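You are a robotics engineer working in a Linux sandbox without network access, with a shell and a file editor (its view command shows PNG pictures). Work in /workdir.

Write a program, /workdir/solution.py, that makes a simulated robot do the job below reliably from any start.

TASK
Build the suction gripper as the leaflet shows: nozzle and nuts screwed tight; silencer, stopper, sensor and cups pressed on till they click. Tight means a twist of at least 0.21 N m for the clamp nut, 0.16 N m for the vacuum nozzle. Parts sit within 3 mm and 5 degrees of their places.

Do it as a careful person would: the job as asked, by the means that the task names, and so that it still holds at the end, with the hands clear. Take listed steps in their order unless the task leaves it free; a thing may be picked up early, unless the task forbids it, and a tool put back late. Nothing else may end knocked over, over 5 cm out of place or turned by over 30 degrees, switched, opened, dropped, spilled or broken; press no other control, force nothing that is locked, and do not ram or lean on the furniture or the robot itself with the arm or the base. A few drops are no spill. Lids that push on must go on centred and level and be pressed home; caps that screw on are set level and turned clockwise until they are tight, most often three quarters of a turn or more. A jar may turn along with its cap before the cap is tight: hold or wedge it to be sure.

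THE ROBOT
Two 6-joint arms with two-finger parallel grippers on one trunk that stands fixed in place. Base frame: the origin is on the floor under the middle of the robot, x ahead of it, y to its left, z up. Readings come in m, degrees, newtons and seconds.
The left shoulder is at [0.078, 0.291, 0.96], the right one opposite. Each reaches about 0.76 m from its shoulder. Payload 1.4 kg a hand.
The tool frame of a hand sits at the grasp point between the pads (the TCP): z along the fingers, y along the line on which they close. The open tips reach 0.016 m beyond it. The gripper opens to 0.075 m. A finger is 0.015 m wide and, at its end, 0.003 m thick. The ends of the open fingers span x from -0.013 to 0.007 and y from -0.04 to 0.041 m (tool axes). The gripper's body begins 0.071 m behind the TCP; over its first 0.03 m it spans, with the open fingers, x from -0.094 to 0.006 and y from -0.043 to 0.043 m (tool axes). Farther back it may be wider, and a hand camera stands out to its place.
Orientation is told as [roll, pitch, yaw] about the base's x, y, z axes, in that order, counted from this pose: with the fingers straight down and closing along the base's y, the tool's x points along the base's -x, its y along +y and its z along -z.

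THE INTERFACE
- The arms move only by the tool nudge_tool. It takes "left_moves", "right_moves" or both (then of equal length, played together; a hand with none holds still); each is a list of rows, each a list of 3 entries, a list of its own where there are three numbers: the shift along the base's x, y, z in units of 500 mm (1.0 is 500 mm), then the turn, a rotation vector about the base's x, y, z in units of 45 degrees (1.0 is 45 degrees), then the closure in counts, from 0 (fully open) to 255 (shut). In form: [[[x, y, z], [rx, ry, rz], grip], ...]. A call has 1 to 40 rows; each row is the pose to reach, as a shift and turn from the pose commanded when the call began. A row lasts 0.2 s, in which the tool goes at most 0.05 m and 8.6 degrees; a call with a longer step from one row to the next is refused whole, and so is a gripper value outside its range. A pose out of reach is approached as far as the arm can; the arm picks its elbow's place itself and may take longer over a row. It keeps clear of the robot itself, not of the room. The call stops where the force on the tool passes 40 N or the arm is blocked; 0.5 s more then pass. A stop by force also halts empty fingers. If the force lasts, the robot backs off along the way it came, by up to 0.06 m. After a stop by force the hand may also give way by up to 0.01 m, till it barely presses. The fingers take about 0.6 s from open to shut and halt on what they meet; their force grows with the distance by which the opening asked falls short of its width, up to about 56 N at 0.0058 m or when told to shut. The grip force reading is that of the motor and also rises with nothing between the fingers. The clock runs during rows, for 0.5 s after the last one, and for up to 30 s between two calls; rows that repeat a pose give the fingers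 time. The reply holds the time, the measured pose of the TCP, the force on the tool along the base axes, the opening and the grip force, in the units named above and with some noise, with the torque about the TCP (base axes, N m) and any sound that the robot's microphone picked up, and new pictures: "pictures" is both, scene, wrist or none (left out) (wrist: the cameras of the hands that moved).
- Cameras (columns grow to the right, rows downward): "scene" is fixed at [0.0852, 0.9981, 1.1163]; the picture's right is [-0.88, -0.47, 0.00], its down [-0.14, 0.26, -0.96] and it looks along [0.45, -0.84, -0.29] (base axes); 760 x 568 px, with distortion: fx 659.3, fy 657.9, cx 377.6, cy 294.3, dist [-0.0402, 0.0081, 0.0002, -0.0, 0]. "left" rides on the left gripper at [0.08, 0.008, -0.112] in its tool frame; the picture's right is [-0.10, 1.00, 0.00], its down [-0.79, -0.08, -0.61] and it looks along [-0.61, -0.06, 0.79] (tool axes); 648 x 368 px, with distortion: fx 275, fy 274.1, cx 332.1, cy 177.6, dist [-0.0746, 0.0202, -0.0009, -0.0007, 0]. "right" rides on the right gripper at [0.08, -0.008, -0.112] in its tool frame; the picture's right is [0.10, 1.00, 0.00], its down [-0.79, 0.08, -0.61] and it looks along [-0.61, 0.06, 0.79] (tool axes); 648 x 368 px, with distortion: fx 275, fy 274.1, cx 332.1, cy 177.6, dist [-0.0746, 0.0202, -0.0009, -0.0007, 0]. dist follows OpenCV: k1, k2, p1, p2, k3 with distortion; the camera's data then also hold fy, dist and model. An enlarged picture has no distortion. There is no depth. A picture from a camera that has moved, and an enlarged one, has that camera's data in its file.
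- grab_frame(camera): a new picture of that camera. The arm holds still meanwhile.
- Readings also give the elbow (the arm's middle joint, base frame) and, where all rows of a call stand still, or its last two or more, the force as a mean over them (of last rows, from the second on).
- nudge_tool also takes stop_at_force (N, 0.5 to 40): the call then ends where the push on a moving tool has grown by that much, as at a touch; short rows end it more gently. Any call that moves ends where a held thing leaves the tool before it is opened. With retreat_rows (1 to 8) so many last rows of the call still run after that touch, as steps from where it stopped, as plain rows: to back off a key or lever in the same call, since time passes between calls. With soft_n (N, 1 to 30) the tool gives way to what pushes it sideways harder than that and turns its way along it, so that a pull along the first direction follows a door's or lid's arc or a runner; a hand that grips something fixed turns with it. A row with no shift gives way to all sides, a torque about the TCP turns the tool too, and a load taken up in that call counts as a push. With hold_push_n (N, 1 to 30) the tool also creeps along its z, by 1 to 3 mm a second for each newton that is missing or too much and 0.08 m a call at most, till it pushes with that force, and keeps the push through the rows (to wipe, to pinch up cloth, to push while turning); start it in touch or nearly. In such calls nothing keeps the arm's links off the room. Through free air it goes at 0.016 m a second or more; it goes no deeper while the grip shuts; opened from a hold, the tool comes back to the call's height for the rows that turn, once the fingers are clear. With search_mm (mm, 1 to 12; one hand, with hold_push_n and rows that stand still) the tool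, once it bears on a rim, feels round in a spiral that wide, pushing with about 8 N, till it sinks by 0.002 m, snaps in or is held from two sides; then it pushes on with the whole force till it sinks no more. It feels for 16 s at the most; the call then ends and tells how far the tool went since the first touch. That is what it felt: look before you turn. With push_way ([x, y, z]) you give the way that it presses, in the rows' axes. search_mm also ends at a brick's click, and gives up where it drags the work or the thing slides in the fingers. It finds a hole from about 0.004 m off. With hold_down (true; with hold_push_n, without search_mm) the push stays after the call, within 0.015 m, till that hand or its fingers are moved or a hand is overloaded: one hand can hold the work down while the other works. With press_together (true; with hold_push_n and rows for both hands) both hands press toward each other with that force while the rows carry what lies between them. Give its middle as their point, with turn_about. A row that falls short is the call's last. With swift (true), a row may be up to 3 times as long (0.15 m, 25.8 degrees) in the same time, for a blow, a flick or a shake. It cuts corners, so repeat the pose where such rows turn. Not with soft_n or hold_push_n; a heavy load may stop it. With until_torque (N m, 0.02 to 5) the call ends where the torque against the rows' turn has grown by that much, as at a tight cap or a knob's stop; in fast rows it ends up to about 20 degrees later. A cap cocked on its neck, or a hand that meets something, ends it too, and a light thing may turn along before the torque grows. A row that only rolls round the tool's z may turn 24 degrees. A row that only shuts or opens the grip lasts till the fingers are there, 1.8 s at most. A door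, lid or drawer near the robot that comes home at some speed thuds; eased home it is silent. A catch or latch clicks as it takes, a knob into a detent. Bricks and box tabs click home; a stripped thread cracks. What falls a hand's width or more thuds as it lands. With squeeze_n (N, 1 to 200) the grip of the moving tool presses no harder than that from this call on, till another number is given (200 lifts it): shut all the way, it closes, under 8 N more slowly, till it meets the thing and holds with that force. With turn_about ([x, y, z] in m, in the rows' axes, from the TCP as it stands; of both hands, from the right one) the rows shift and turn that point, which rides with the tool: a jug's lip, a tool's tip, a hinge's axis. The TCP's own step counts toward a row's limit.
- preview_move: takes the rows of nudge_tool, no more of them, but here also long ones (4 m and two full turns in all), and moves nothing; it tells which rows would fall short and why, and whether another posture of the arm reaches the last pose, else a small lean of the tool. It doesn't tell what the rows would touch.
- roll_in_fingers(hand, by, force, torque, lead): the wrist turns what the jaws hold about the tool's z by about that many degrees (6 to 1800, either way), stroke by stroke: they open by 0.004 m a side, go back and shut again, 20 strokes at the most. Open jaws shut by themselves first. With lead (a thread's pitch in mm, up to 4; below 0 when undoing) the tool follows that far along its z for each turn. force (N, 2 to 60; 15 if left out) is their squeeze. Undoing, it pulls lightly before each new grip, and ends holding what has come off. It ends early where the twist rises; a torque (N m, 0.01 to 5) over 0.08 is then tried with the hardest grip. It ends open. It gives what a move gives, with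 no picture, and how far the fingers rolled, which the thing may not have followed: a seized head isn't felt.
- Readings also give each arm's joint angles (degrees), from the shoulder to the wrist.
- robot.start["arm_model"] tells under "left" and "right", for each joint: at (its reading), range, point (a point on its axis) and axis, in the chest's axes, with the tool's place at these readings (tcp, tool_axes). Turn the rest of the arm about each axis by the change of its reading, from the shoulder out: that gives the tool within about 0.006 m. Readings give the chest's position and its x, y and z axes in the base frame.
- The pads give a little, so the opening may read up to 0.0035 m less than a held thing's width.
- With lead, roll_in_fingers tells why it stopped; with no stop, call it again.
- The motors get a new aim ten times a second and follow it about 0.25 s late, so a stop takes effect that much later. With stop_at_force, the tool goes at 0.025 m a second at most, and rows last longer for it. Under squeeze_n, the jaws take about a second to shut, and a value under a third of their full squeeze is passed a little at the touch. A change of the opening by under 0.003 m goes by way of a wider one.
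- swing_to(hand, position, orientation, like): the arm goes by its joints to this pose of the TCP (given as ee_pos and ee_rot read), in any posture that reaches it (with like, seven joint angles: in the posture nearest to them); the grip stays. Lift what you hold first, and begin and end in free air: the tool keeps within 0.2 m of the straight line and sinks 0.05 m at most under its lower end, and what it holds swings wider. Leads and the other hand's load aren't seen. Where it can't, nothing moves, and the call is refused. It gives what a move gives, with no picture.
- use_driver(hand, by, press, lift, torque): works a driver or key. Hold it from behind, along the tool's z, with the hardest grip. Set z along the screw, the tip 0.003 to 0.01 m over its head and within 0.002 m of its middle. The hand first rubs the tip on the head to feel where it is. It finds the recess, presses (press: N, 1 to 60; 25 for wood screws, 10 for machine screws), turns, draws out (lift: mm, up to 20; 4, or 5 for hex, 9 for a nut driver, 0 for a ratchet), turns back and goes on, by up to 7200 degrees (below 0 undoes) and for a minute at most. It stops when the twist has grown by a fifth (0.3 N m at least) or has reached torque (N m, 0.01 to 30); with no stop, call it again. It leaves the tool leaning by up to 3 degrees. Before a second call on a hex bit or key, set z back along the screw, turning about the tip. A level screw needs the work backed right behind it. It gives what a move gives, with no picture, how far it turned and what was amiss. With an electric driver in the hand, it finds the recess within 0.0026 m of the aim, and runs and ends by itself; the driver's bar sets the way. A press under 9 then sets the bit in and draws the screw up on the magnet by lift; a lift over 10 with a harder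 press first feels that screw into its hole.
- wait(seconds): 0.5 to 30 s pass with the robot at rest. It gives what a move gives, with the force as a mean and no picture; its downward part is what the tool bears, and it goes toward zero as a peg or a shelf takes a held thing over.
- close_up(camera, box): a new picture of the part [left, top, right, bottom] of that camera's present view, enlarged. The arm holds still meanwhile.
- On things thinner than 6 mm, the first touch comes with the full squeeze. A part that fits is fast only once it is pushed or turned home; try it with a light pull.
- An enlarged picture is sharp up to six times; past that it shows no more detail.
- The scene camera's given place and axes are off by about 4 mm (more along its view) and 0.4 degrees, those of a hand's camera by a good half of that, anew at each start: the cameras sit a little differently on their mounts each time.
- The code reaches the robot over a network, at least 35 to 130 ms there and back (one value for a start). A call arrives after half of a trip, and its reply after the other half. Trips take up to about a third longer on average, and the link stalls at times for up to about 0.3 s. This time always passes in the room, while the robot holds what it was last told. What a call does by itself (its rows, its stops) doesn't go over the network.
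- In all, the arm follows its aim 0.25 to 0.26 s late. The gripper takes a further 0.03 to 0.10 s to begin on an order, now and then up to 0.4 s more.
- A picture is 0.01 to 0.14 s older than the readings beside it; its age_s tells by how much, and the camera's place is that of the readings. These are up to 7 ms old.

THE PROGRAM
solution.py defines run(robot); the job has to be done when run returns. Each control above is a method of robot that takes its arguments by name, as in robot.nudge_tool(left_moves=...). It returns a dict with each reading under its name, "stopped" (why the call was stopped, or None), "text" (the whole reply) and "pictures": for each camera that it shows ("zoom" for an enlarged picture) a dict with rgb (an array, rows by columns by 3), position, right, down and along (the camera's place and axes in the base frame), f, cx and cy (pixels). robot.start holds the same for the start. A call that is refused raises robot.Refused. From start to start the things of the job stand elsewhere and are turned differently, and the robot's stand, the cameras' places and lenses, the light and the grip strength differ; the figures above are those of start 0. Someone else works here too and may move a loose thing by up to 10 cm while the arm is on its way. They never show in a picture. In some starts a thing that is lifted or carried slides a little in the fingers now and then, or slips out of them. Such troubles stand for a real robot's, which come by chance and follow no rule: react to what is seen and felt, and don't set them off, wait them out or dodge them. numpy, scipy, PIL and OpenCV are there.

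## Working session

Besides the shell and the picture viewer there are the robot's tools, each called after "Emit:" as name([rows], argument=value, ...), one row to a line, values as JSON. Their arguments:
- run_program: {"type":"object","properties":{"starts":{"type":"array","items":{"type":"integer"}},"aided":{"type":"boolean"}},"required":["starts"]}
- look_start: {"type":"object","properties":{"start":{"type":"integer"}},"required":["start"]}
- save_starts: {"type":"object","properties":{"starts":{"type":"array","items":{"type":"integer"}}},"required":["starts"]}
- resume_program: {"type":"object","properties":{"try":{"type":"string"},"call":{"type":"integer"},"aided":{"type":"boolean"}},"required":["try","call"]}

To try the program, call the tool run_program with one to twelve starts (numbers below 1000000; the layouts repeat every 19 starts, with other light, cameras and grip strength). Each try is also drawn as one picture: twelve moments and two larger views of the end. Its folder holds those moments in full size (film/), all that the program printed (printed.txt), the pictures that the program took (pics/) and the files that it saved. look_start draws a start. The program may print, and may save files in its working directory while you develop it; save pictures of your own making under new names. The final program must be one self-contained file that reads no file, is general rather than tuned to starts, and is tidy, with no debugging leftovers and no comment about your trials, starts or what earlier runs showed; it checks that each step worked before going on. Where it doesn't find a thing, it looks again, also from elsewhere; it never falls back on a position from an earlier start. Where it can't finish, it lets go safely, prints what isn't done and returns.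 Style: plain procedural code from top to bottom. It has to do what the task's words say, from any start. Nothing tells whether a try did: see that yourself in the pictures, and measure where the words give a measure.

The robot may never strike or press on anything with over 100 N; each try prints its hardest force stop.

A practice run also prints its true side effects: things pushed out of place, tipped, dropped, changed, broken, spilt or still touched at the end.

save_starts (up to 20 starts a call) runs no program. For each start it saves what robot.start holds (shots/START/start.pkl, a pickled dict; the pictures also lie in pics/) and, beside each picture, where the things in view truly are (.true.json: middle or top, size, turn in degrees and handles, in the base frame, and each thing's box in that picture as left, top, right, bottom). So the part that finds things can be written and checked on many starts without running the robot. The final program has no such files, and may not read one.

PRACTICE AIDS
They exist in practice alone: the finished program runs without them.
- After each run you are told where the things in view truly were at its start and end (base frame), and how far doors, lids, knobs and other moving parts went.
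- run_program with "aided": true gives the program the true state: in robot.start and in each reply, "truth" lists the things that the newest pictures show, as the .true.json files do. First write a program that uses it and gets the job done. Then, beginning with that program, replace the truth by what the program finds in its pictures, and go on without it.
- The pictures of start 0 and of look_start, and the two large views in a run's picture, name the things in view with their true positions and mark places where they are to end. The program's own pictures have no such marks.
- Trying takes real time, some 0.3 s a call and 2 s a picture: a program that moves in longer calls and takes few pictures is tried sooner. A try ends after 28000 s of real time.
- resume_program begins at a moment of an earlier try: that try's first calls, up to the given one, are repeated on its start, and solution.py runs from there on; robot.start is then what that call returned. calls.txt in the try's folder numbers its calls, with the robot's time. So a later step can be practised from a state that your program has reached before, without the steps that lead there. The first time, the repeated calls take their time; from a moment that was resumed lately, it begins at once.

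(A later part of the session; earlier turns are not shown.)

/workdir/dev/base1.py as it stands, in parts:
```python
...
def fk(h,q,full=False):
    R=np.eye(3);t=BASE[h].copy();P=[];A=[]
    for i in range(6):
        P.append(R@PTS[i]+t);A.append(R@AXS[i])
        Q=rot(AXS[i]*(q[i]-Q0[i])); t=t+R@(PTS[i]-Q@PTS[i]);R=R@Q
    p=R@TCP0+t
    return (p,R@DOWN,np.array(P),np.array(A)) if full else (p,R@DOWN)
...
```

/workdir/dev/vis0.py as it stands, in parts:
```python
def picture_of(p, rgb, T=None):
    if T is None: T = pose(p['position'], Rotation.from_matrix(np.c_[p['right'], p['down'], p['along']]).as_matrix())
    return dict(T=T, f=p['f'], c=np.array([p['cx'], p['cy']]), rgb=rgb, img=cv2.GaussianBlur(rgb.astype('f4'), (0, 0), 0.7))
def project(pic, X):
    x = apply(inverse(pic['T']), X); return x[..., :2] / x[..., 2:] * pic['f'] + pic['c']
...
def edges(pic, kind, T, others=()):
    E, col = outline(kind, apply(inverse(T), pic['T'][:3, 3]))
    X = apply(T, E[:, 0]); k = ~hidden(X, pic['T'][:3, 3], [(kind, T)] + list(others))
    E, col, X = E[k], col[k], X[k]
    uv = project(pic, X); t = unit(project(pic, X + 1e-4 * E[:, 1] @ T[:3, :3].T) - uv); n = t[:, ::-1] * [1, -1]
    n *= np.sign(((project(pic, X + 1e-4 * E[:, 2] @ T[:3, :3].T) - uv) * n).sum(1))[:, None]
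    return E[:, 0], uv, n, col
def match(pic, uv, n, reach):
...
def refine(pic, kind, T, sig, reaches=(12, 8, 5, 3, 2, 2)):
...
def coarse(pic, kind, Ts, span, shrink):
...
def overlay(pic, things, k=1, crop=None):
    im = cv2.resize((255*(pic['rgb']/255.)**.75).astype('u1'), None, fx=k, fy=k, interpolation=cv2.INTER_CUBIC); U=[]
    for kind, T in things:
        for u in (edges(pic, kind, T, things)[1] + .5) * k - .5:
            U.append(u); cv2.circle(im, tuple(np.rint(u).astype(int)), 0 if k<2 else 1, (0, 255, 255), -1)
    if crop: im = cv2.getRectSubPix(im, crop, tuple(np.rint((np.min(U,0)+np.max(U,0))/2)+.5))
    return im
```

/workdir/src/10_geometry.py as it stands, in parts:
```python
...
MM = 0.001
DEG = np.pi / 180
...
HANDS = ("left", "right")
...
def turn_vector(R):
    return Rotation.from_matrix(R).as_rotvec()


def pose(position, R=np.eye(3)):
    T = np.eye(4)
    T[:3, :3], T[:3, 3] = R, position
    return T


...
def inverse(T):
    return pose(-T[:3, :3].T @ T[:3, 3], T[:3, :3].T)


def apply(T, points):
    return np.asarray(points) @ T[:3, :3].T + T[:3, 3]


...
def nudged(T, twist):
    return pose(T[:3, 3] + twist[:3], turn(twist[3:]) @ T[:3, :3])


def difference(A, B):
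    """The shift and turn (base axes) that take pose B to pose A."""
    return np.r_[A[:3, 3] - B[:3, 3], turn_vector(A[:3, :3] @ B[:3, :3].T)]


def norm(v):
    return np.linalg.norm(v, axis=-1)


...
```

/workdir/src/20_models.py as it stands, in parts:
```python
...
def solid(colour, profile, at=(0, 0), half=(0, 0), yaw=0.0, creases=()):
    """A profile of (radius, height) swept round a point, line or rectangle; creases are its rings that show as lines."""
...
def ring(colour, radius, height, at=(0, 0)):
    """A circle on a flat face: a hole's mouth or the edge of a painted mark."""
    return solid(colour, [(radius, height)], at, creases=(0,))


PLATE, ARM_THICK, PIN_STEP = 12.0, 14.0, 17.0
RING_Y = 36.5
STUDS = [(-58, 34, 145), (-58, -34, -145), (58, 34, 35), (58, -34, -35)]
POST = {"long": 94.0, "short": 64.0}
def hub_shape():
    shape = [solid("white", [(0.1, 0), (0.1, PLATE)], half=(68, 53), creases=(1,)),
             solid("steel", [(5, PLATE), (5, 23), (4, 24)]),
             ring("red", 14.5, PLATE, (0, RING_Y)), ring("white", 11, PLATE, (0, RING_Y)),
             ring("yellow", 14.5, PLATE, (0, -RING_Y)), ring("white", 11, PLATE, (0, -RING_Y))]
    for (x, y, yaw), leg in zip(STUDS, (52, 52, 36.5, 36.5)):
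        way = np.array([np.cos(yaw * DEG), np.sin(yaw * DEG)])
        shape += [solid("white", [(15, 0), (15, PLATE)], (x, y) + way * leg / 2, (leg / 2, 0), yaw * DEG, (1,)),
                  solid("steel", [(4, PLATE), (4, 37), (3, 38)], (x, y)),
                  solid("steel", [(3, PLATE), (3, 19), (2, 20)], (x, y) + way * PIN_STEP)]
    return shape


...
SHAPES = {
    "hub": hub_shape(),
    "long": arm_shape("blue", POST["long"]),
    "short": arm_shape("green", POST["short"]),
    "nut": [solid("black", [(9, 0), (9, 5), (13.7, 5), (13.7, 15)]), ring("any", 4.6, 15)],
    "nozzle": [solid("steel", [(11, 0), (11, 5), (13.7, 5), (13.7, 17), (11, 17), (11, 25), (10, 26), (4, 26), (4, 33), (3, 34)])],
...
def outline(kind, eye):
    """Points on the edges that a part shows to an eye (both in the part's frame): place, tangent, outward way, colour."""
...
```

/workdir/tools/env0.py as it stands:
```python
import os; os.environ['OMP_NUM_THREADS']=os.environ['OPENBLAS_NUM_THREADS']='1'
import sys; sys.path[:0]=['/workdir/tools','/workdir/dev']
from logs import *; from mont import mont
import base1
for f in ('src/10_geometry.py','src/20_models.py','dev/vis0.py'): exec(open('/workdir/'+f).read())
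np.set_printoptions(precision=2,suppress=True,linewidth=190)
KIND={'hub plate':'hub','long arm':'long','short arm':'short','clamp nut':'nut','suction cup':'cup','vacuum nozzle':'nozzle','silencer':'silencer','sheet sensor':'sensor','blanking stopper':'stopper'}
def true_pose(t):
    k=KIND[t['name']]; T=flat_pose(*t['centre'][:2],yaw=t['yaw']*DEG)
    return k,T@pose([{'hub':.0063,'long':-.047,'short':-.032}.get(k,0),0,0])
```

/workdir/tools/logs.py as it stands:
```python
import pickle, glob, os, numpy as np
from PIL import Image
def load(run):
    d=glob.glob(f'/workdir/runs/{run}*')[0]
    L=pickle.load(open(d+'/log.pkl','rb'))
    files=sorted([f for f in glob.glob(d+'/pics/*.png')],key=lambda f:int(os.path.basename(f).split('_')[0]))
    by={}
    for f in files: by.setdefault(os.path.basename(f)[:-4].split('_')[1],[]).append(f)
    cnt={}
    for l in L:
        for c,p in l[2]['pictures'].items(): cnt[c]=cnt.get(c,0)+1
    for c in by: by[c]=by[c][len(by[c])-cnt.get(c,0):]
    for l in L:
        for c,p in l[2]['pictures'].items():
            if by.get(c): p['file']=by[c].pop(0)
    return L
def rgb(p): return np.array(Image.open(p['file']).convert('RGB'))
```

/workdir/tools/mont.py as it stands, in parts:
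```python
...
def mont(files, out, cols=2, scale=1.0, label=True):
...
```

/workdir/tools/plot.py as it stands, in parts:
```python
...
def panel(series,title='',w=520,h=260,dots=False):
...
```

View /tmp/m.png

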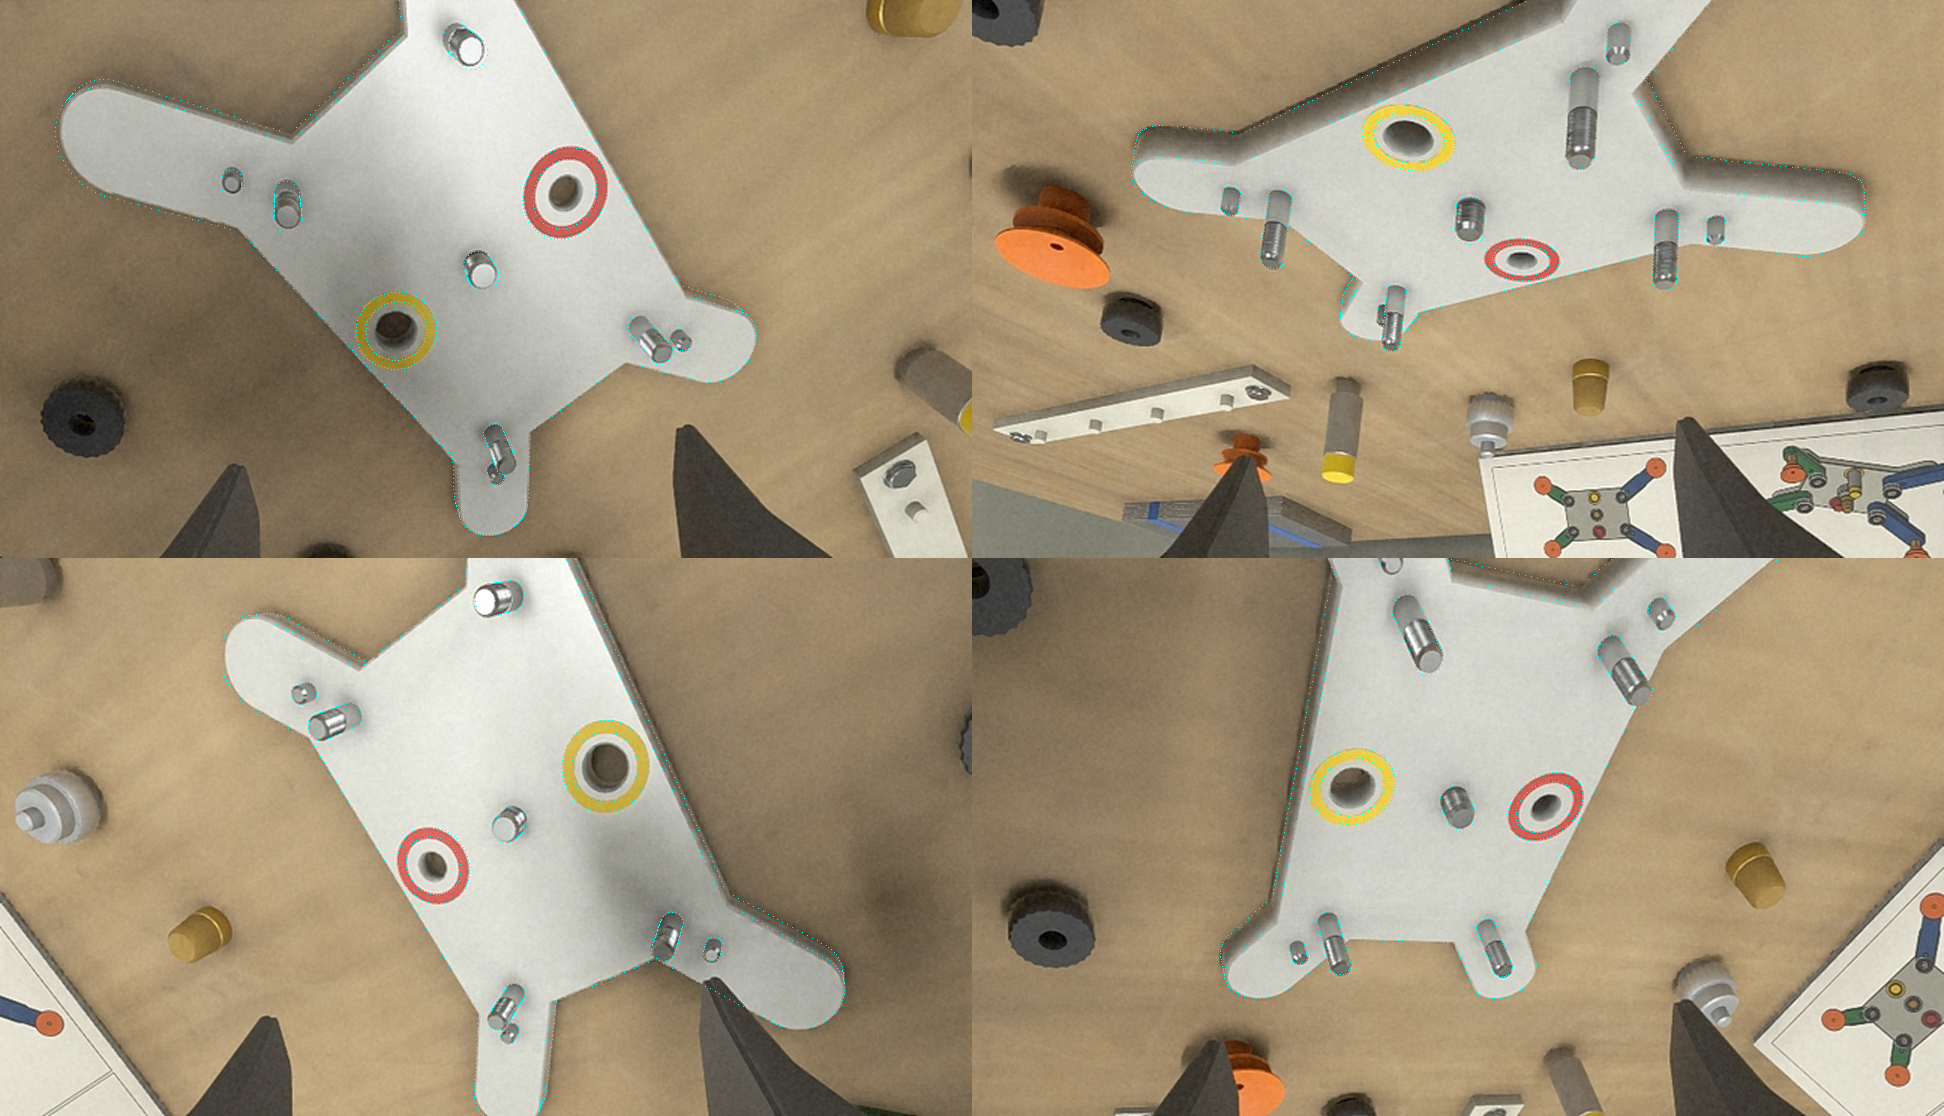

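```bash
cd /workdir && cat > tools/shapefit.py <<'EOF'
from scipy.spatial import cKDTree
def shapefit(kind, build, P, views, fixed=(), its=3, sig=np.r_[[.03]*3,[.1]*3], reach=2.5, psig=1.0):
    """views: list of [pic, T]; P: dict of parameters (mm); f_, cx_, cy_ are lens corrections"""
    names=[k for k in P if k not in fixed]
    def lens(pic,P):
        if 'f_' not in P or pic.get('scene'): return pic
        return dict(pic,f=pic['f']*(1+P['f_']/100),c=pic['c']+np.array([P['cx_'],P['cy_']])*pic['f']/275)
    for it in range(its):
        A=np.eye(len(names))/psig**2*0.25;b=np.zeros(len(names));rs=[];qs=[]
        shapes={k:build(dict(P,**{k:P[k]+0.05})) for k in names}; s0=build(P)
        for v in views:
            SHAPES[kind]=s0; pic=lens(v[0],P)
            v[1],q,_=refine(pic,kind,v[1],sig,(4,2)); T=v[1]; qs.append(q)
            X,uv,n,col=edges(pic,kind,T); d,w=match(pic,uv,n,reach); w=w/(1+(d/(reach*.4))**2)**2
            Jp=np.array([((project(pic,apply(nudged(T,e*1e-5),X))-uv)*n).sum(1)/1e-5 for e in np.eye(6)]).T
            Js=[]
            for k in names:
                SHAPES[kind]=shapes[k]; p2=lens(v[0],dict(P,**{k:P[k]+0.05}))
                E,_=outline(kind,apply(inverse(T),pic['T'][:3,3])); dd,j=cKDTree(E[:,0]).query(X)
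                e=((project(p2,apply(T,E[j,0]))-uv)*n).sum(1)/0.05; w=w*(dd<2e-4); Js.append(e)
            Js=np.array(Js).T
            Hp=np.linalg.inv(Jp.T*w@Jp+np.diag(1/sig**2)); B=Js.T*w@Jp
            A+=Js.T*w@Js-B@Hp@B.T; b+=Js.T@(w*d)-B@Hp@(Jp.T@(w*d)); rs.append(np.sqrt((w*d*d).sum()/w.sum()))
        dx=np.linalg.solve(A,b)
        for k,x in zip(names,dx): P[k]+=x*(1.3 if it<its-1 else 1)
    sd=np.sqrt(np.diag(np.linalg.inv(A)))
    print(kind,'rms %.2f q %.2f'%(np.mean(rs),np.mean(qs)),' '.join('%s=%.2f(%.2f)'%(k,P[k],s) for k,s in zip(names,sd)))
    SHAPES[kind]=build(P)
    return P
EOF
cat > /tmp/b.py <<'EOF'
exec(open('/workdir/tools/env0.py').read()); exec(open('/workdir/tools/shapefit.py').read())
L=load('005_start8'); out=pickle.load(open('/tmp/hubfits.pkl','rb'))
def build(p):
    PL=p['pl'];RY=p['ry']
    shape = [solid("white", [(0.1, 0), (0.1, PL)], half=(p['hx'], p['hy'])),
             solid("steel", [(p['cr'], PL), (p['cr'], p['ch']-1), (p['cr']-1, p['ch'])]),
             ring("red", p['r1'], PL, (0, RY)), ring("white", p['r2'], PL, (0, RY)),
             ring("yellow", p['r3'], PL, (0, -p['yy'])), ring("white", p['r4'], PL, (0, -p['yy']))]
    for (x, y, yaw), leg in zip(STUDS, (p['l1'], p['l1'], p['l2'], p['l2'])):
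        x,y=np.sign(x)*p['sx'],np.sign(y)*p['sy']; yaw=np.sign(y)*(p['a'] if x>0 else 180-p['a2'])
        way = np.array([np.cos(yaw * DEG), np.sin(yaw * DEG)])
        shape += [solid("white", [(p['w'], 0), (p['w'], PL)], (x, y) + way * (leg-25.3 if x<0 else leg-18.3), (25.3 if x<0 else 18.3, 0), yaw * DEG),
                  solid("steel", [(p['sr'], PL), (p['sr'], p['sh']-1.3), (p['sr']-1.3, p['sh'])], (x, y)),
                  solid("steel", [(p['pr'], PL), (p['pr'], p['ph']-1.3), (p['pr']-1.3, p['ph'])], (x, y) + way * p['ps'])]
    return shape
for h in HANDS:
    P=dict(pl=12,ry=36.5,yy=36.5,hx=68.3,hy=52.7,cr=5,ch=24,r1=14.5,r2=11,r3=14.5,r4=11,l1=52,l2=36.5,sx=58,sy=34,a=35,a2=35,w=15,sr=4,sh=38,pr=3,ph=20,ps=17,f_=0,cx_=0,cy_=0)
    V=[[picture_of(L[o['i']][2]['pictures']['zoom'],rgb(L[o['i']][2]['pictures']['zoom'])),o['T']] for o in out if o['h']==h and o['qual']>.65][:28]
    shapefit('hub',build,P,V,fixed=('sx',),its=5)
EOF
time python3 /tmp/b.py
```

```text
hub rms 0.23 q 0.94 pl=12.32(0.06) ry=37.13(0.02) yy=36.92(0.02) hx=67.43(0.02) hy=53.43(0.02) cr=4.92(0.03) ch=22.93(0.10) r1=14.44(0.01) r2=10.43(0.02) r3=14.45(0.01) r4=10.41(0.01) l1=52.04(0.04) l2=35.84(0.04) sy=33.98(0.01) a=35.06(0.04) a2=35.00(0.03) w=14.50(0.02) sr=3.96(0.01) sh=38.31(0.07) pr=2.95(0.01) ph=20.59(0.07) ps=17.00(0.02) f_=-0.40(0.08) cx_=-0.10(0.10) cy_=-1.42(0.22)
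hub rms 0.24 q 0.94 pl=11.85(0.04) ry=37.18(0.02) yy=36.90(0.02) hx=67.45(0.02) hy=53.48(0.02) cr=4.94(0.02) ch=22.64(0.07) r1=14.48(0.01) r2=10.39(0.02) r3=14.51(0.01) r4=10.34(0.01) l1=51.81(0.05) l2=36.00(0.04) sy=33.97(0.01) a=35.14(0.04) a2=35.11(0.03) w=14.57(0.01) sr=3.96(0.01) sh=38.10(0.04) pr=2.96(0.01) ph=20.09(0.05) ps=17.00(0.02) f_=-0.53(0.08) cx_=-0.50(0.10) cy_=-1.31(0.22)
real	1m56.825s
user	1m52.562s
sys	0m0.597s
```

```bash
cd /workdir && python3 - <<'EOF'
s=open('src/20_models.py').read()
s=s.replace("RING_Y = 36.5","RING_Y = 37.0").replace("half=(68, 53), creases=(1,))","half=(67.45, 53.45))").replace("(5, 23), (4, 24)","(5, 21.5), (3.7, 22.8)").replace('"white", 11,','"white", 10.4,').replace("(52, 52, 36.5, 36.5)","(52, 52, 36, 36)").replace("[(15, 0), (15, PLATE)]","[(14.55, 0), (14.55, PLATE)]").replace("yaw * DEG, (1,))","yaw * DEG)").replace("(4, 37), (3, 38)","(4, 36.8), (2.7, 38.1)").replace("(3, 19), (2, 20)","(3, 18.9), (1.7, 20.2)")
open('src/20_models.py','w').write(s)
EOF
cat > /tmp/c.py <<'EOF'
exec(open('/workdir/tools/env0.py').read())
L=load('005_start8'); out=pickle.load(open('/tmp/hubfits.pkl','rb'))
for o in out:
    p=L[o['i']][2]['pictures']['zoom'];pic=picture_of(p,rgb(p))
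    o['T'],o['qual'],o['I']=refine(pic,'hub',o['T'],np.r_[[.03]*3,[.1]*3],(12,12,8,5,3,2) if o['qual']<.65 else (3,2))
pickle.dump(out,open('/tmp/hubfits.pkl','wb'));print(np.array([o['qual'] for o in out]))
EOF
python3 /tmp/c.py
cat > /tmp/d.py <<'EOF'
exec(open('/workdir/tools/env0.py').read())
from scipy.optimize import least_squares
L=load('005_start8'); out=pickle.load(open('/tmp/hubfits.pkl','rb')); k,T0=true_pose(L[0][2]['truth'][0])
def grav(h,q):
    p,R,P,A=base1.fk(h,q,True)
    M=[(1.4,(P[1]+P[2])/2,1),(1.0,(P[2]+P[3])/2,2),(.45,(P[3]+P[4])/2,3),(.4,P[5],4),(.6,p+R@[-.044,0,-.1],5),(.1,p+R@[.08,0,-.112],5)]
    return np.array([sum(m*np.cross(c-P[j],[0,0,-9.81])@A[j] for m,c,l in M if l>=j) for j in range(6)])
for h in HANDS:
    D=[o for o in out if o['h']==h and o['qual']>.75]
    F=lambda q:pose(*base1.fk(h,q))
    Ms=[inverse(F(o['q']))@o['cam'] for o in D];M=nudged(Ms[0],np.mean([difference(m,Ms[0]) for m in Ms],0))
    print(h,'mount',M[:3,3]*1e3,np.round(turn_vector(M[:3,:3]),4).tolist(),np.std([difference(m,M) for m in Ms],0)*[1e3,1e3,1e3,57,57,57])
    for o in D: o['g']=grav(h,o['q']); o['C']=inverse(o['cam'])@o['T']; o['s']=np.clip((o['cmd']-o['q'])/(np.array([.3,1,.4,.3,.4,.4])*DEG),-1,1)
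    def res(x,raw=False):
        R=[]
        for o in D:
            q=o['q']+(x[:6]+x[6:12]*o['g']+x[12:18]*np.tanh(o['g']/.05)+x[18:24]*o['s']+x[34:40]*(o['q']-base1.Q0))*DEG
            C=o['C'].copy();C[2,3]*=1+x[33]/100
            T=F(q)@nudged(M,x[24:30]*[MM,MM,MM,DEG,DEG,DEG])@C
            R.append(difference(T,nudged(T0,np.r_[x[30:32]*MM,0,0,0,x[32]*DEG]))/[MM,MM,MM,DEG,DEG,DEG])
        if raw: return np.array(R)
        return np.r_[(np.array(R)/[.5,.5,.5,.15,.15,.15]).ravel(),x/sg]
    for name,a,b,c,d in (('off',0,0,0,0),('flex',1,0,0,0),('flex+sign',1,1,0,0),('+dir',1,1,1,0),('+gain',1,1,1,1)):
        sg=np.r_[[3]*6,[a+1e-6]*6,[b+1e-6]*6,[c+1e-6]*6,[2]*3,[.4]*3,.4,.4,.3,1,[d+1e-6]*6]
        x=least_squares(res,np.zeros(40),x_scale=sg,loss='soft_l1',max_nfev=8).x
        print(name,res(x,True).std(0));print('  off',x[:6],'flex',x[6:12],'sgn',x[12:18],'dir',x[18:24],'\n  mount',x[24:30],x[30:34],'gain',x[34:])
EOF
python3 /tmp/d.py
```

```text
[0.94 0.9  0.93 0.94 0.97 0.94 0.96 0.9  0.96 0.94 0.97 0.94 0.95 0.93 0.91 0.97 0.96 0.88 0.91 0.92 0.9  0.89 0.96 0.96 0.97 0.96 0.94 0.95 0.89 0.98 0.94 0.94 0.92 0.93 0.93 0.93 0.93
 0.93 0.93 0.92 0.92 0.94 0.93 0.93 0.94 0.93 0.92 0.93 0.94 0.93 0.92 0.91 0.93 0.94 0.96 0.95 0.89 0.91 0.94 0.95 0.95 0.94 0.93 0.94 0.95 0.98 0.95 0.93 0.9  0.96 0.94 0.87 0.95 0.93
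 0.94 0.94 0.9  0.94 0.95 0.93 0.9  0.96 0.97 0.91 0.95 0.94 0.92 0.96 0.96 0.95 0.94 0.95 0.93 0.94 0.95 0.93 0.95 0.95 0.92 0.93 0.93 0.94 0.94 0.95 0.93 0.94 0.95 0.95]
left mount [  79.42    7.95 -111.  ] [-0.4948, -0.5481, 1.6025] [0.24 0.21 0.14 0.05 0.06 0.03]
off [0.95 1.41 2.41 0.14 0.06 0.13]
  off [-0.24 -1.15  1.11 -2.08 -0.79  5.29] flex [ 0.  0.  0. -0.  0.  0.] sgn [ 0. -0.  0. -0.  0.  0.] dir [ 0.  0. -0.  0. -0.  0.] 
  mount [-0.25 -0.44 -0.07  0.03 -0.17 -0.06] [ 0.02 -0.   -0.06  0.09] gain [ 0.  0. -0.  0. -0. -0.]
flex [1.73 2.08 1.26 0.2  0.22 0.13]
  off [ 0.15 -1.92  0.44 -1.86 -0.9   5.08] flex [-0.    0.09  0.12 -0.08  0.05  0.  ] sgn [-0. -0.  0. -0.  0.  0.] dir [ 0. -0. -0. -0. -0.  0.] 
  mount [-0.   -0.31 -0.1   0.02 -0.1  -0.06] [ 0.02 -0.   -0.05 -0.03] gain [ 0.  0. -0.  0. -0. -0.]
flex+sign [1.53 1.46 1.5  0.13 0.24 0.17]
  off [ 0.14 -1.75  0.45 -1.92 -0.85  5.03] flex [ 0.    0.08  0.15 -0.04  0.03  0.  ] sgn [-0.   -0.19  0.05 -0.12  0.27  0.01] dir [ 0. -0. -0. -0. -0.  0.] 
  mount [ 0.03 -0.34 -0.09  0.03 -0.09 -0.06] [ 0.02  0.   -0.05 -0.04] gain [ 0.  0. -0.  0. -0. -0.]
+dir [1.48 1.44 1.62 0.12 0.22 0.24]
  off [ 0.1  -1.73  0.45 -1.92 -0.84  4.98] flex [ 0.    0.08  0.15 -0.04  0.03  0.  ] sgn [-0.   -0.19  0.05 -0.12  0.25  0.02] dir [ 0.01 -0.02  0.01  0.   -0.08  0.12] 
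  mount [ 0.04 -0.35 -0.09  0.03 -0.09 -0.06] [ 0.02  0.   -0.05 -0.05] gain [ 0.  0. -0.  0. -0. -0.]
+gain [1.57 1.52 1.61 0.12 0.25 0.22]
  off [ 0.11 -1.64  0.47 -1.88 -0.85  4.95] flex [-0.    0.06  0.15 -0.02  0.03  0.  ] sgn [ 0.   -0.18  0.05 -0.11  0.24  0.01] dir [ 0.03 -0.02  0.01 -0.   -0.08  0.12] 
  mount [ 0.04 -0.35 -0.09  0.03 -0.08 -0.06] [ 0.02  0.   -0.05 -0.05] gain [ 0.02  0.13 -0.03  0.07 -0.01 -0.06]
right mount [  79.31   -7.47 -111.88] [-0.5326, -0.4834, 1.4173] [0.35 0.24 0.13 0.05 0.04 0.02]
off [0.67 1.01 0.74 0.15 0.22 0.14]
  off [ 0.57  0.33  0.03 -0.25 -1.16  1.45] flex [-0.  0.  0. -0. -0.  0.] sgn [ 0.  0.  0. -0. -0. -0.] dir [-0. -0. -0. -0.  0.  0.] 
  mount [ 0.02  0.01  0.03  0.01  0.   -0.03] [-0.    0.   -0.01  0.  ] gain [ 0.  0. -0.  0.  0. -0.]
flex [0.78 1.08 0.42 0.32 0.26 0.29]
  off [-0.09  0.05 -0.02 -0.07 -0.26  0.19] flex [ 0.    0.03 -0.01  0.   -0.    0.  ] sgn [ 0.  0. -0. -0. -0.  0.] dir [-0. -0.  0. -0.  0.  0.] 
  mount [-0.   -0.01  0.01  0.    0.   -0.  ] [-0.  0. -0.  0.] gain [-0. -0.  0.  0.  0. -0.]
flex+sign [0.78 1.07 0.41 0.32 0.26 0.29]
  off [-0.09  0.04 -0.01 -0.06 -0.26  0.19] flex [ 0.    0.03 -0.01  0.   -0.    0.  ] sgn [-0.    0.   -0.   -0.01 -0.    0.  ] dir [-0. -0.  0. -0.  0.  0.] 
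  mount [-0.   -0.01  0.01  0.    0.   -0.  ] [-0.  0. -0.  0.] gain [-0. -0.  0.  0.  0. -0.]
+dir [0.75 1.05 0.41 0.32 0.27 0.29]
  off [-0.1   0.04 -0.01 -0.06 -0.26  0.18] flex [-0.    0.03 -0.01  0.   -0.    0.  ] sgn [ 0.    0.   -0.   -0.01 -0.    0.  ] dir [-0.   -0.    0.   -0.01  0.    0.01] 
  mount [-0.   -0.01  0.01  0.    0.   -0.  ] [-0.  0. -0.  0.] gain [-0.  0.  0.  0.  0. -0.]
+gain [0.75 1.04 0.41 0.31 0.27 0.29]
  off [-0.09  0.04 -0.02 -0.06 -0.25  0.18] flex [-0.    0.03 -0.01  0.   -0.    0.  ] sgn [-0.    0.   -0.   -0.01 -0.    0.  ] dir [-0.   -0.    0.   -0.01  0.    0.01] 
  mount [-0.   -0.01  0.01  0.    0.   -0.  ] [-0.  0. -0.  0.] gain [-0.01  0.    0.01  0.    0.   -0.  ]
```

```bash
cd /workdir && python3 - <<'EOF'
s=open('/tmp/d.py').read()
s=s.replace("x=least_squares(res,np.zeros(40),x_scale=sg,loss='soft_l1',max_nfev=8).x","""x=np.zeros(40)
        for it in range(3):
            r=res(x);J=np.array([(res(x+e*sg*1e-3)-r)/1e-3 for e in np.eye(40)]).T;x-=sg*np.linalg.lstsq(J,r,rcond=None)[0]
        if name=='+dir': PS.extend([panel(list(res(x,True).T[:3]),h+' mm'),panel(list(res(x,True).T[3:]),h+' deg'),panel(list(np.array([o['g'] for o in D]).T[3:]),'g')])""")
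s=s.replace("for h in HANDS:","from plot import *\nPS=[]\nfor h in HANDS:")+"\ngrid(PS,'/tmp/m.png')\n"
open('/tmp/d.py','w').write(s)
EOF
python3 /tmp/d.py
```

```text
left mount [  79.42    7.95 -111.  ] [-0.4948, -0.5481, 1.6025] [0.24 0.21 0.14 0.05 0.06 0.03]
off [0.6  0.68 0.9  0.11 0.09 0.18]
  off [-0.16 -0.44  0.78 -3.02 -0.56  4.66] flex [ 0.  0.  0. -0.  0.  0.] sgn [-0. -0.  0. -0.  0.  0.] dir [-0.  0. -0.  0. -0. -0.] 
  mount [-1.52 -1.47 -1.94 -0.08 -0.24  0.04] [ 6.86 -4.91 -0.68 -0.23] gain [-0.  0. -0.  0.  0. -0.]
flex [0.61 0.64 0.37 0.14 0.19 0.15]
  off [-0.17 -3.94  2.39 -3.13 -0.53  4.8 ] flex [ 0.    0.21 -0.    0.84  0.54  2.32] sgn [-0. -0.  0. -0.  0.  0.] dir [-0. -0. -0. -0. -0. -0.] 
  mount [-2.16 -1.53  1.85 -0.11 -0.21  0.03] [ 2.62 -1.78 -0.55 -0.26] gain [ 0.  0. -0.  0.  0. -0.]
flex+sign [0.58 0.65 0.37 0.15 0.2  0.14]
  off [-0.18 -3.64  2.08 -3.04 -0.52  4.81] flex [ 0.    0.21  0.02  0.94  0.36 -0.14] sgn [ 0.   -0.41  0.23 -0.1   0.02  0.26] dir [-0. -0. -0. -0. -0. -0.] 
  mount [-1.96 -1.51  1.76 -0.11 -0.21  0.03] [ 2.53 -1.72 -0.54 -0.15] gain [ 0.  0. -0.  0.  0. -0.]
+dir [0.52 0.49 0.34 0.15 0.18 0.12]
  off [-0.17 -3.71  2.12 -3.1  -0.53  4.83] flex [-0.    0.22  0.02  0.97  0.79 -0.02] sgn [-0.   -0.41  0.23 -0.09 -0.02  0.19] dir [-0.1  -0.04 -0.01 -0.02 -0.09 -0.03] 
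  mount [-2.17 -1.53  1.98 -0.11 -0.16  0.03] [ 2.51 -1.71 -0.54 -0.24] gain [ 0.  0. -0.  0.  0. -0.]
+gain [0.48 0.5  0.36 0.11 0.13 0.11]
  off [ 0.16 -1.62  3.1  -4.36 -0.49  4.85] flex [ 0.   -0.09 -0.02  1.14  0.78  0.09] sgn [-0.   -0.18  0.34 -0.03 -0.01  0.2 ] dir [-0.13 -0.04 -0.02 -0.02 -0.09 -0.02] 
  mount [-5.16 -1.57  1.69 -0.08 -0.19  0.02] [ 1.56 -1.   -0.54 -1.98] gain [ 0.58  0.96 -1.17 -0.32  1.81 -0.05]
right mount [  79.31   -7.47 -111.88] [-0.5326, -0.4834, 1.4173] [0.35 0.24 0.13 0.05 0.04 0.02]
off [0.58 0.55 0.31 0.07 0.09 0.22]
  off [ 0.47  0.14  0.39 -0.66 -1.21  2.2 ] flex [ 0.  0.  0. -0.  0.  0.] sgn [0. 0. 0. 0. 0. 0.] dir [-0. -0. -0.  0. -0. -0.] 
  mount [ 0.56  1.11  0.17 -0.11  0.01 -0.14] [ 0.25  0.11  0.45 -0.13] gain [-0.  0. -0.  0.  0. -0.]
flex [0.57 0.53 0.3  0.07 0.08 0.2 ]
  off [ 0.49 -0.49  0.41 -0.71 -1.22  2.18] flex [0.   0.03 0.04 0.28 0.42 1.69] sgn [-0. -0.  0.  0. -0.  0.] dir [-0. -0. -0.  0.  0. -0.] 
  mount [ 0.87  1.03  0.82 -0.11  0.06 -0.13] [-0.17 -0.29  0.44  0.05] gain [-0. -0.  0.  0.  0. -0.]
flex+sign [0.57 0.53 0.3  0.07 0.07 0.21]
  off [ 0.49 -0.43  0.36 -0.74 -1.22  2.18] flex [0.   0.03 0.04 0.28 0.56 0.79] sgn [ 0.   -0.05  0.04  0.03 -0.02  0.09] dir [-0. -0. -0.  0.  0. -0.] 
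  mount [ 0.88  1.04  0.79 -0.11  0.06 -0.13] [-0.17 -0.29  0.44  0.05] gain [-0. -0.  0.  0.  0. -0.]
+dir [0.5  0.48 0.23 0.05 0.06 0.18]
  off [ 0.45 -0.43  0.42 -0.94 -1.21  2.23] flex [0.   0.04 0.02 0.33 0.72 0.8 ] sgn [ 0.   -0.05  0.05  0.22  0.02 -0.09] dir [-0.1  -0.06 -0.01  0.01 -0.04 -0.13] 
  mount [ 0.71  1.04  0.9  -0.1   0.09 -0.13] [-0.04 -0.17  0.43  0.03] gain [-0.  0.  0.  0.  0. -0.]
+gain [0.49 0.47 0.23 0.06 0.05 0.17]
  off [ 0.8  -0.43  0.38 -0.79 -1.23  2.2 ] flex [0.   0.04 0.01 0.44 1.02 0.99] sgn [ 0.   -0.05  0.04  0.18  0.04 -0.33] dir [-0.09 -0.06 -0.01  0.   -0.04 -0.12] 
  mount [ 0.9   1.04  0.66 -0.1   0.11 -0.13] [0.13 0.   0.41 0.2 ] gain [-0.44  0.09  0.09  0.15  0.22 -0.15]
```

View /tmp/m.png

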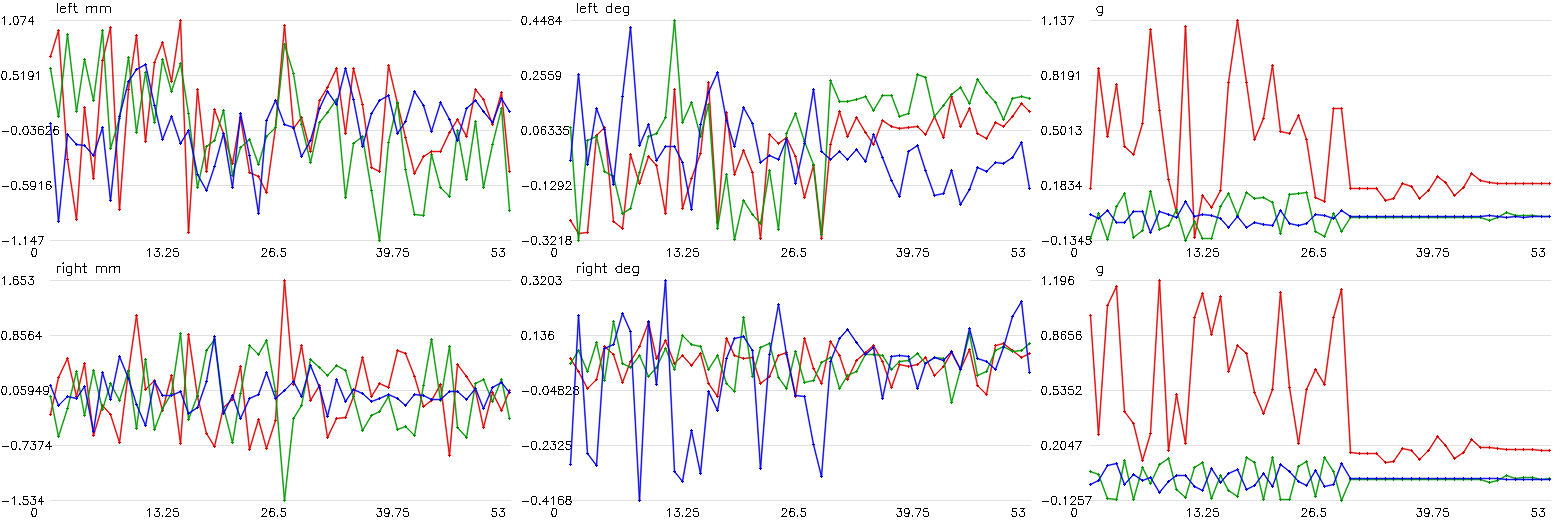

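```bash
cd /workdir && cat > /tmp/e.py <<'EOF'
exec(open('/workdir/tools/env0.py').read()); exec(open('/workdir/tools/shapefit.py').read())
V={};ims=[]
for run in ('006_start2','005_start8'):
  L=load(run)
  for i,l in enumerate(L):
    n=l[2].get('notes',[{}])[0]
    if 't' not in n or n['what']=='hub plate':continue
    k,T0=true_pose(n['t']);p=l[2]['pictures']['zoom'];pic=picture_of(p,rgb(p));pic['scene']=n['h']=='scene'
    Ts=[nudged(T0,np.r_[0,0,z,0,0,a*DEG]) for a in ((-3,0,3) if k in POST and not pic['scene'] else (0,)) for z in ((0,) if pic['scene'] else (-.008,0,.008))]
    s,T=coarse(pic,k,Ts,80,4)
    T,q,I=refine(pic,k,T,np.r_[[.004]*3,[.007]*3] if pic['scene'] else np.r_[[.02]*3,[.05]*3])
    if q>.4:V.setdefault(k,[]).append([pic,T,q])
for k in V:
    print(k,[(v[0]['scene']*'s'+'%.2f'%v[2]) for v in V[k]])
    w=[v for v in V[k] if not v[0]['scene']]; s=max([v for v in V[k] if v[0]['scene']],key=lambda v:v[0]['f']/norm(v[0]['T'][:3,3]-v[1][:3,3]))
    for v,z in ((s,1),(w[0],2)): ims.append(Image.fromarray(overlay(v[0],[(k,v[1])],z*(.65 if k in POST else 1),(400,400))))
pickle.dump(V,open('/tmp/V.pkl','wb'))
mont(ims,'/tmp/m.png',4)
EOF
python3 /tmp/e.py
```

```text
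long ['s0.73', 's0.58', '0.61', '0.56', '0.70', '0.66', '0.66', 's0.54', 's0.47']
short ['s0.63', 's0.62', '0.52', '0.52', '0.78', '0.60', 's0.50', 's0.45']
nut ['s0.55', 's0.53', 's0.50', '0.42', '0.52', '0.48', '0.74', 's0.45', 's0.60', 's0.55']
cup ['s0.92', 's0.93', 's0.93', 's0.93', '0.91', '0.90', '0.83', '0.92', '0.82', 's0.91', 's0.91', 's0.64', 's0.87']
nozzle ['s0.58', '0.63', '0.65', '0.67', '0.70', '0.76', '0.67']
silencer ['s0.83', '0.77', '0.58', '0.83', '0.71', '0.89', '0.65']
sensor ['s0.86', '0.60', '0.73', '0.74', '0.80', '0.91', '0.91']
stopper ['s0.80', '0.91', '0.93', '0.89', '0.85', '0.91']
```

View /tmp/m.png

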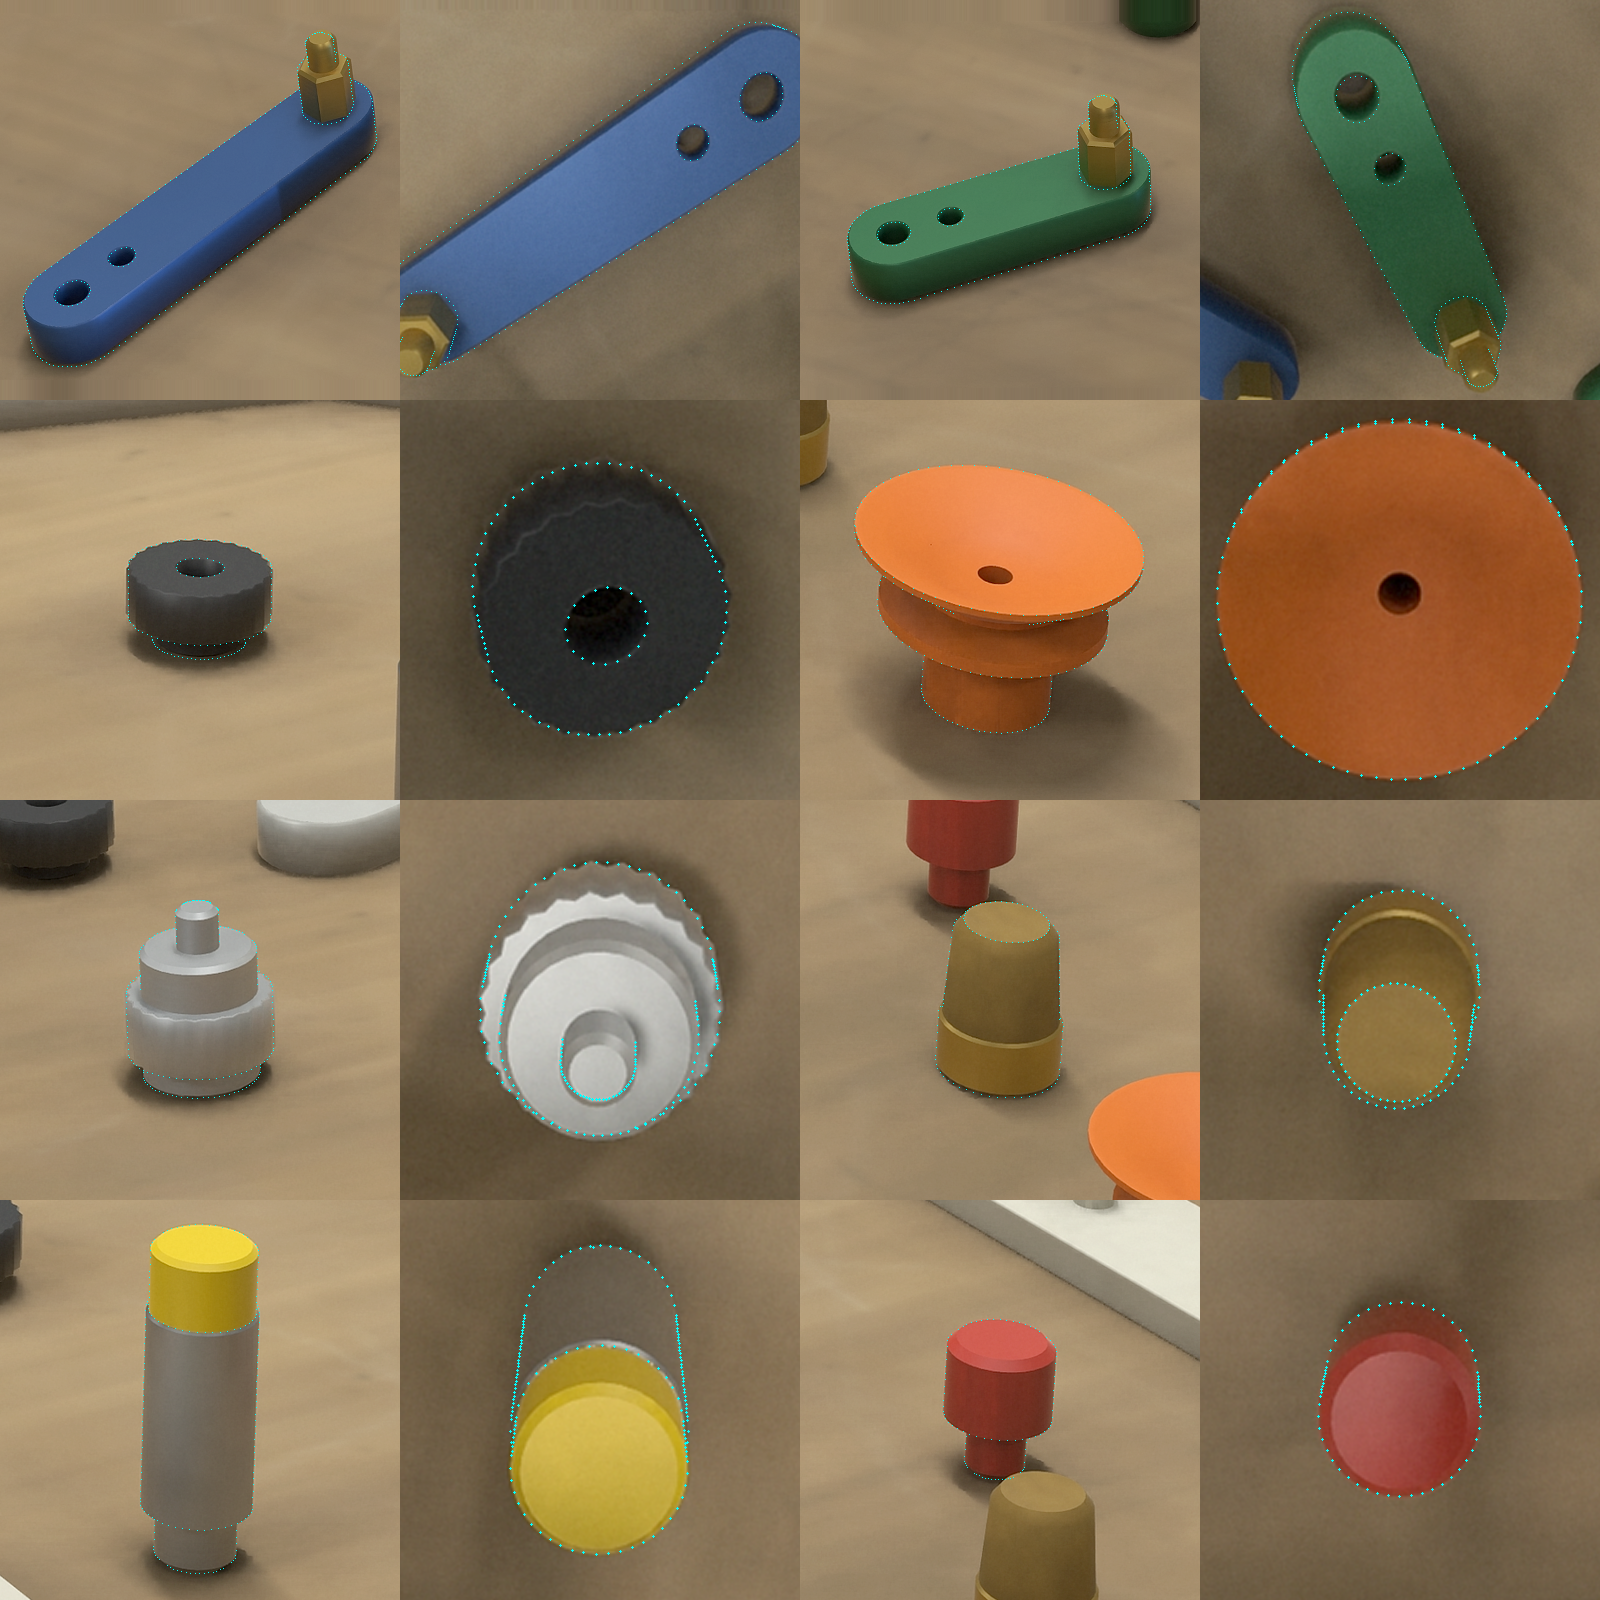

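```bash
cd /workdir && cat > /tmp/f.py <<'EOF'
exec(open('/workdir/tools/env0.py').read()); exec(open('/workdir/tools/shapefit.py').read())
V=pickle.load(open('/tmp/V.pkl','rb'))
def arm(p): return [solid('blue', [(p['w'], 0), (p['w'], p['t'])], ((p['e1']+p['e0']) / 2, 0), ((p['e1']-p['e0']) / 2, 0)), ring("any", p['h1'], p['t']), ring("any", p['h2'], p['t'], (17, 0)),
            solid("brass", [(p['hr'], p['t']), (p['hr'], p['hh']-1), (4, p['hh']), (4, p['top']-1.3), (2.7, p['top'])], (p['post'], 0))]
B={'long':(arm,dict(w=13,t=14,e0=0,e1=94.3,h1=4.7,h2=3.7,hr=7.5,hh=30,top=40,post=94),()),
'short':(arm,dict(w=13,t=14,e0=0,e1=64.3,h1=4.7,h2=3.7,hr=7.5,hh=30,top=40,post=64),()),
'nut':(lambda p:[solid("black", [(p['c'], 0), (p['c'], p['z']), (p['r'], p['z']), (p['r'], p['top'])]), ring("any", p['h'], p['top'])],dict(c=9,z=5,r=13.7,top=15,h=4.6),()),
'nozzle':(lambda p:[solid("steel", [(p['c'], 0), (p['c'], p['z']), (p['r'], p['z']), (p['r'], p['z2']), (p['r2'], p['z2']), (p['r2'], p['z3']-1), (p['r2']-1, p['z3']), (4, p['z3']), (4, p['top']-1.2), (2.8, p['top'])])],dict(c=11,z=5,r=13.7,z2=17,r2=11,z3=26,top=34),()),
'silencer':(lambda p:[solid("brass", [(p['c'], 0), (p['c'], p['z']), (p['r'], p['z']+.5), (p['r2'], p['z2']), (p['r3'], p['top'])], creases=(4,))],dict(c=9.5,z=8,r=9,r2=8.1,z2=23,r3=6.5,top=25),()),
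'stopper':(lambda p:[solid("red", [(p['c']-1, 0), (p['c'], 1), (p['c'], p['z']), (p['r'], p['z']), (p['r'], p['top']-1.5), (p['r2'], p['top'])],creases=(5,))],dict(c=5,z=10,r=9,top=24,r2=7.5),()),
'sensor':(lambda p:[solid("steel", [(p['c']-1, 0), (p['c'], 1), (p['c'], p['z']), (p['r'], p['z']), (p['r'], p['z2'])]), solid("yellow", [(p['r2'], p['z2']), (p['r2'], p['top']-1), (p['r2']-1, p['top'])], creases=(0,))],dict(c=7,z=10,r=9.5,z2=46,r2=9,top=58),()),
'cup':(lambda p:[solid("orange", [(p['c'], 0), (p['c'], p['z']), (p['r'], p['z2']), (p['r'], p['z3']), (p['r2'], p['z4']), (p['r3'], p['z5']), (p['r3'], p['top'])], creases=(6,))],dict(c=9,z=11,r=16,z2=13.5,z3=15,r2=10,z4=18,r3=20,z5=25,top=26),())}
for k in sys.argv[1:]:
    b,P,fx=B[k]; shapefit(k,b,P,V[k],fx,its=5,sig=np.r_[[.002]*3,[.01]*3],reach=4)
EOF
python3 /tmp/f.py long nut nozzle sensor & python3 /tmp/f.py short silencer stopper cup; wait
python3 - <<'EOF'
exec(open('/workdir/tools/env0.py').read())
L=load('006_start2')
fs=[l[2]['pictures']['zoom'] for l in L if l[2].get('notes',[{}])[0].get('what')=='fingers']
ims=[]
for i in (1,13,4,16):
    p=fs[i];im=cv2.resize((255*(rgb(p)/255.)**.55).astype('u1'),None,fx=1.5,fy=1.5,interpolation=cv2.INTER_CUBIC);im[::75,::3]=255;im[::3,::75]=255;ims.append(Image.fromarray(im));print(p['f'],p['cx'],p['cy'])
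mont(ims,'/tmp/m.png',2)
EOF
```

```text
long rms 0.57 q 0.66 w=12.76(0.03) t=14.10(0.04) e0=0.06(0.05) e1=94.67(0.16) h1=4.71(0.03) h2=3.60(0.03) hr=7.46(0.03) hh=30.18(0.09) top=40.40(0.07) post=94.32(0.14)
nut rms 0.54 q 0.66 c=8.01(0.10) z=5.22(0.07) r=13.78(0.02) top=14.87(0.07) h=4.52(0.03)
nozzle rms 0.57 q 0.70 c=10.99(0.07) z=4.69(0.09) r=13.57(0.04) z2=16.22(0.13) r2=10.97(0.03) z3=25.43(0.09) top=33.63(0.10)
sensor rms 0.34 q 0.80 c=7.03(0.05) z=9.39(0.09) r=9.43(0.03) z2=45.39(0.17) r2=8.99(0.03) top=57.39(0.16)
short rms 0.57 q 0.67 w=12.77(0.03) t=13.86(0.05) e0=0.24(0.05) e1=64.84(0.10) h1=4.71(0.03) h2=3.59(0.03) hr=7.39(0.03) hh=30.22(0.09) top=40.15(0.07) post=64.57(0.08)
silencer rms 0.38 q 0.78 c=9.40(0.03) z=8.82(0.21) r=9.06(0.05) r2=8.00(0.04) z2=23.19(0.15) r3=6.50(0.03) top=25.39(0.08)
stopper rms 0.35 q 0.80 c=4.99(0.05) z=9.53(0.09) r=8.95(0.03) top=23.63(0.09) r2=7.52(0.03)
cup rms 0.27 q 0.89 c=9.00(0.02) z=11.00(2.00) r=15.95(0.03) z2=13.45(0.04) z3=15.38(0.07) r2=11.26(1.20) z4=19.13(0.80) r3=19.95(0.02) z5=24.98(0.04) top=25.96(0.03)
256.2 330.9 178.9
256.2 330.9 178.9
812.2 326.9 214.9
812.2 326.9 214.9
```

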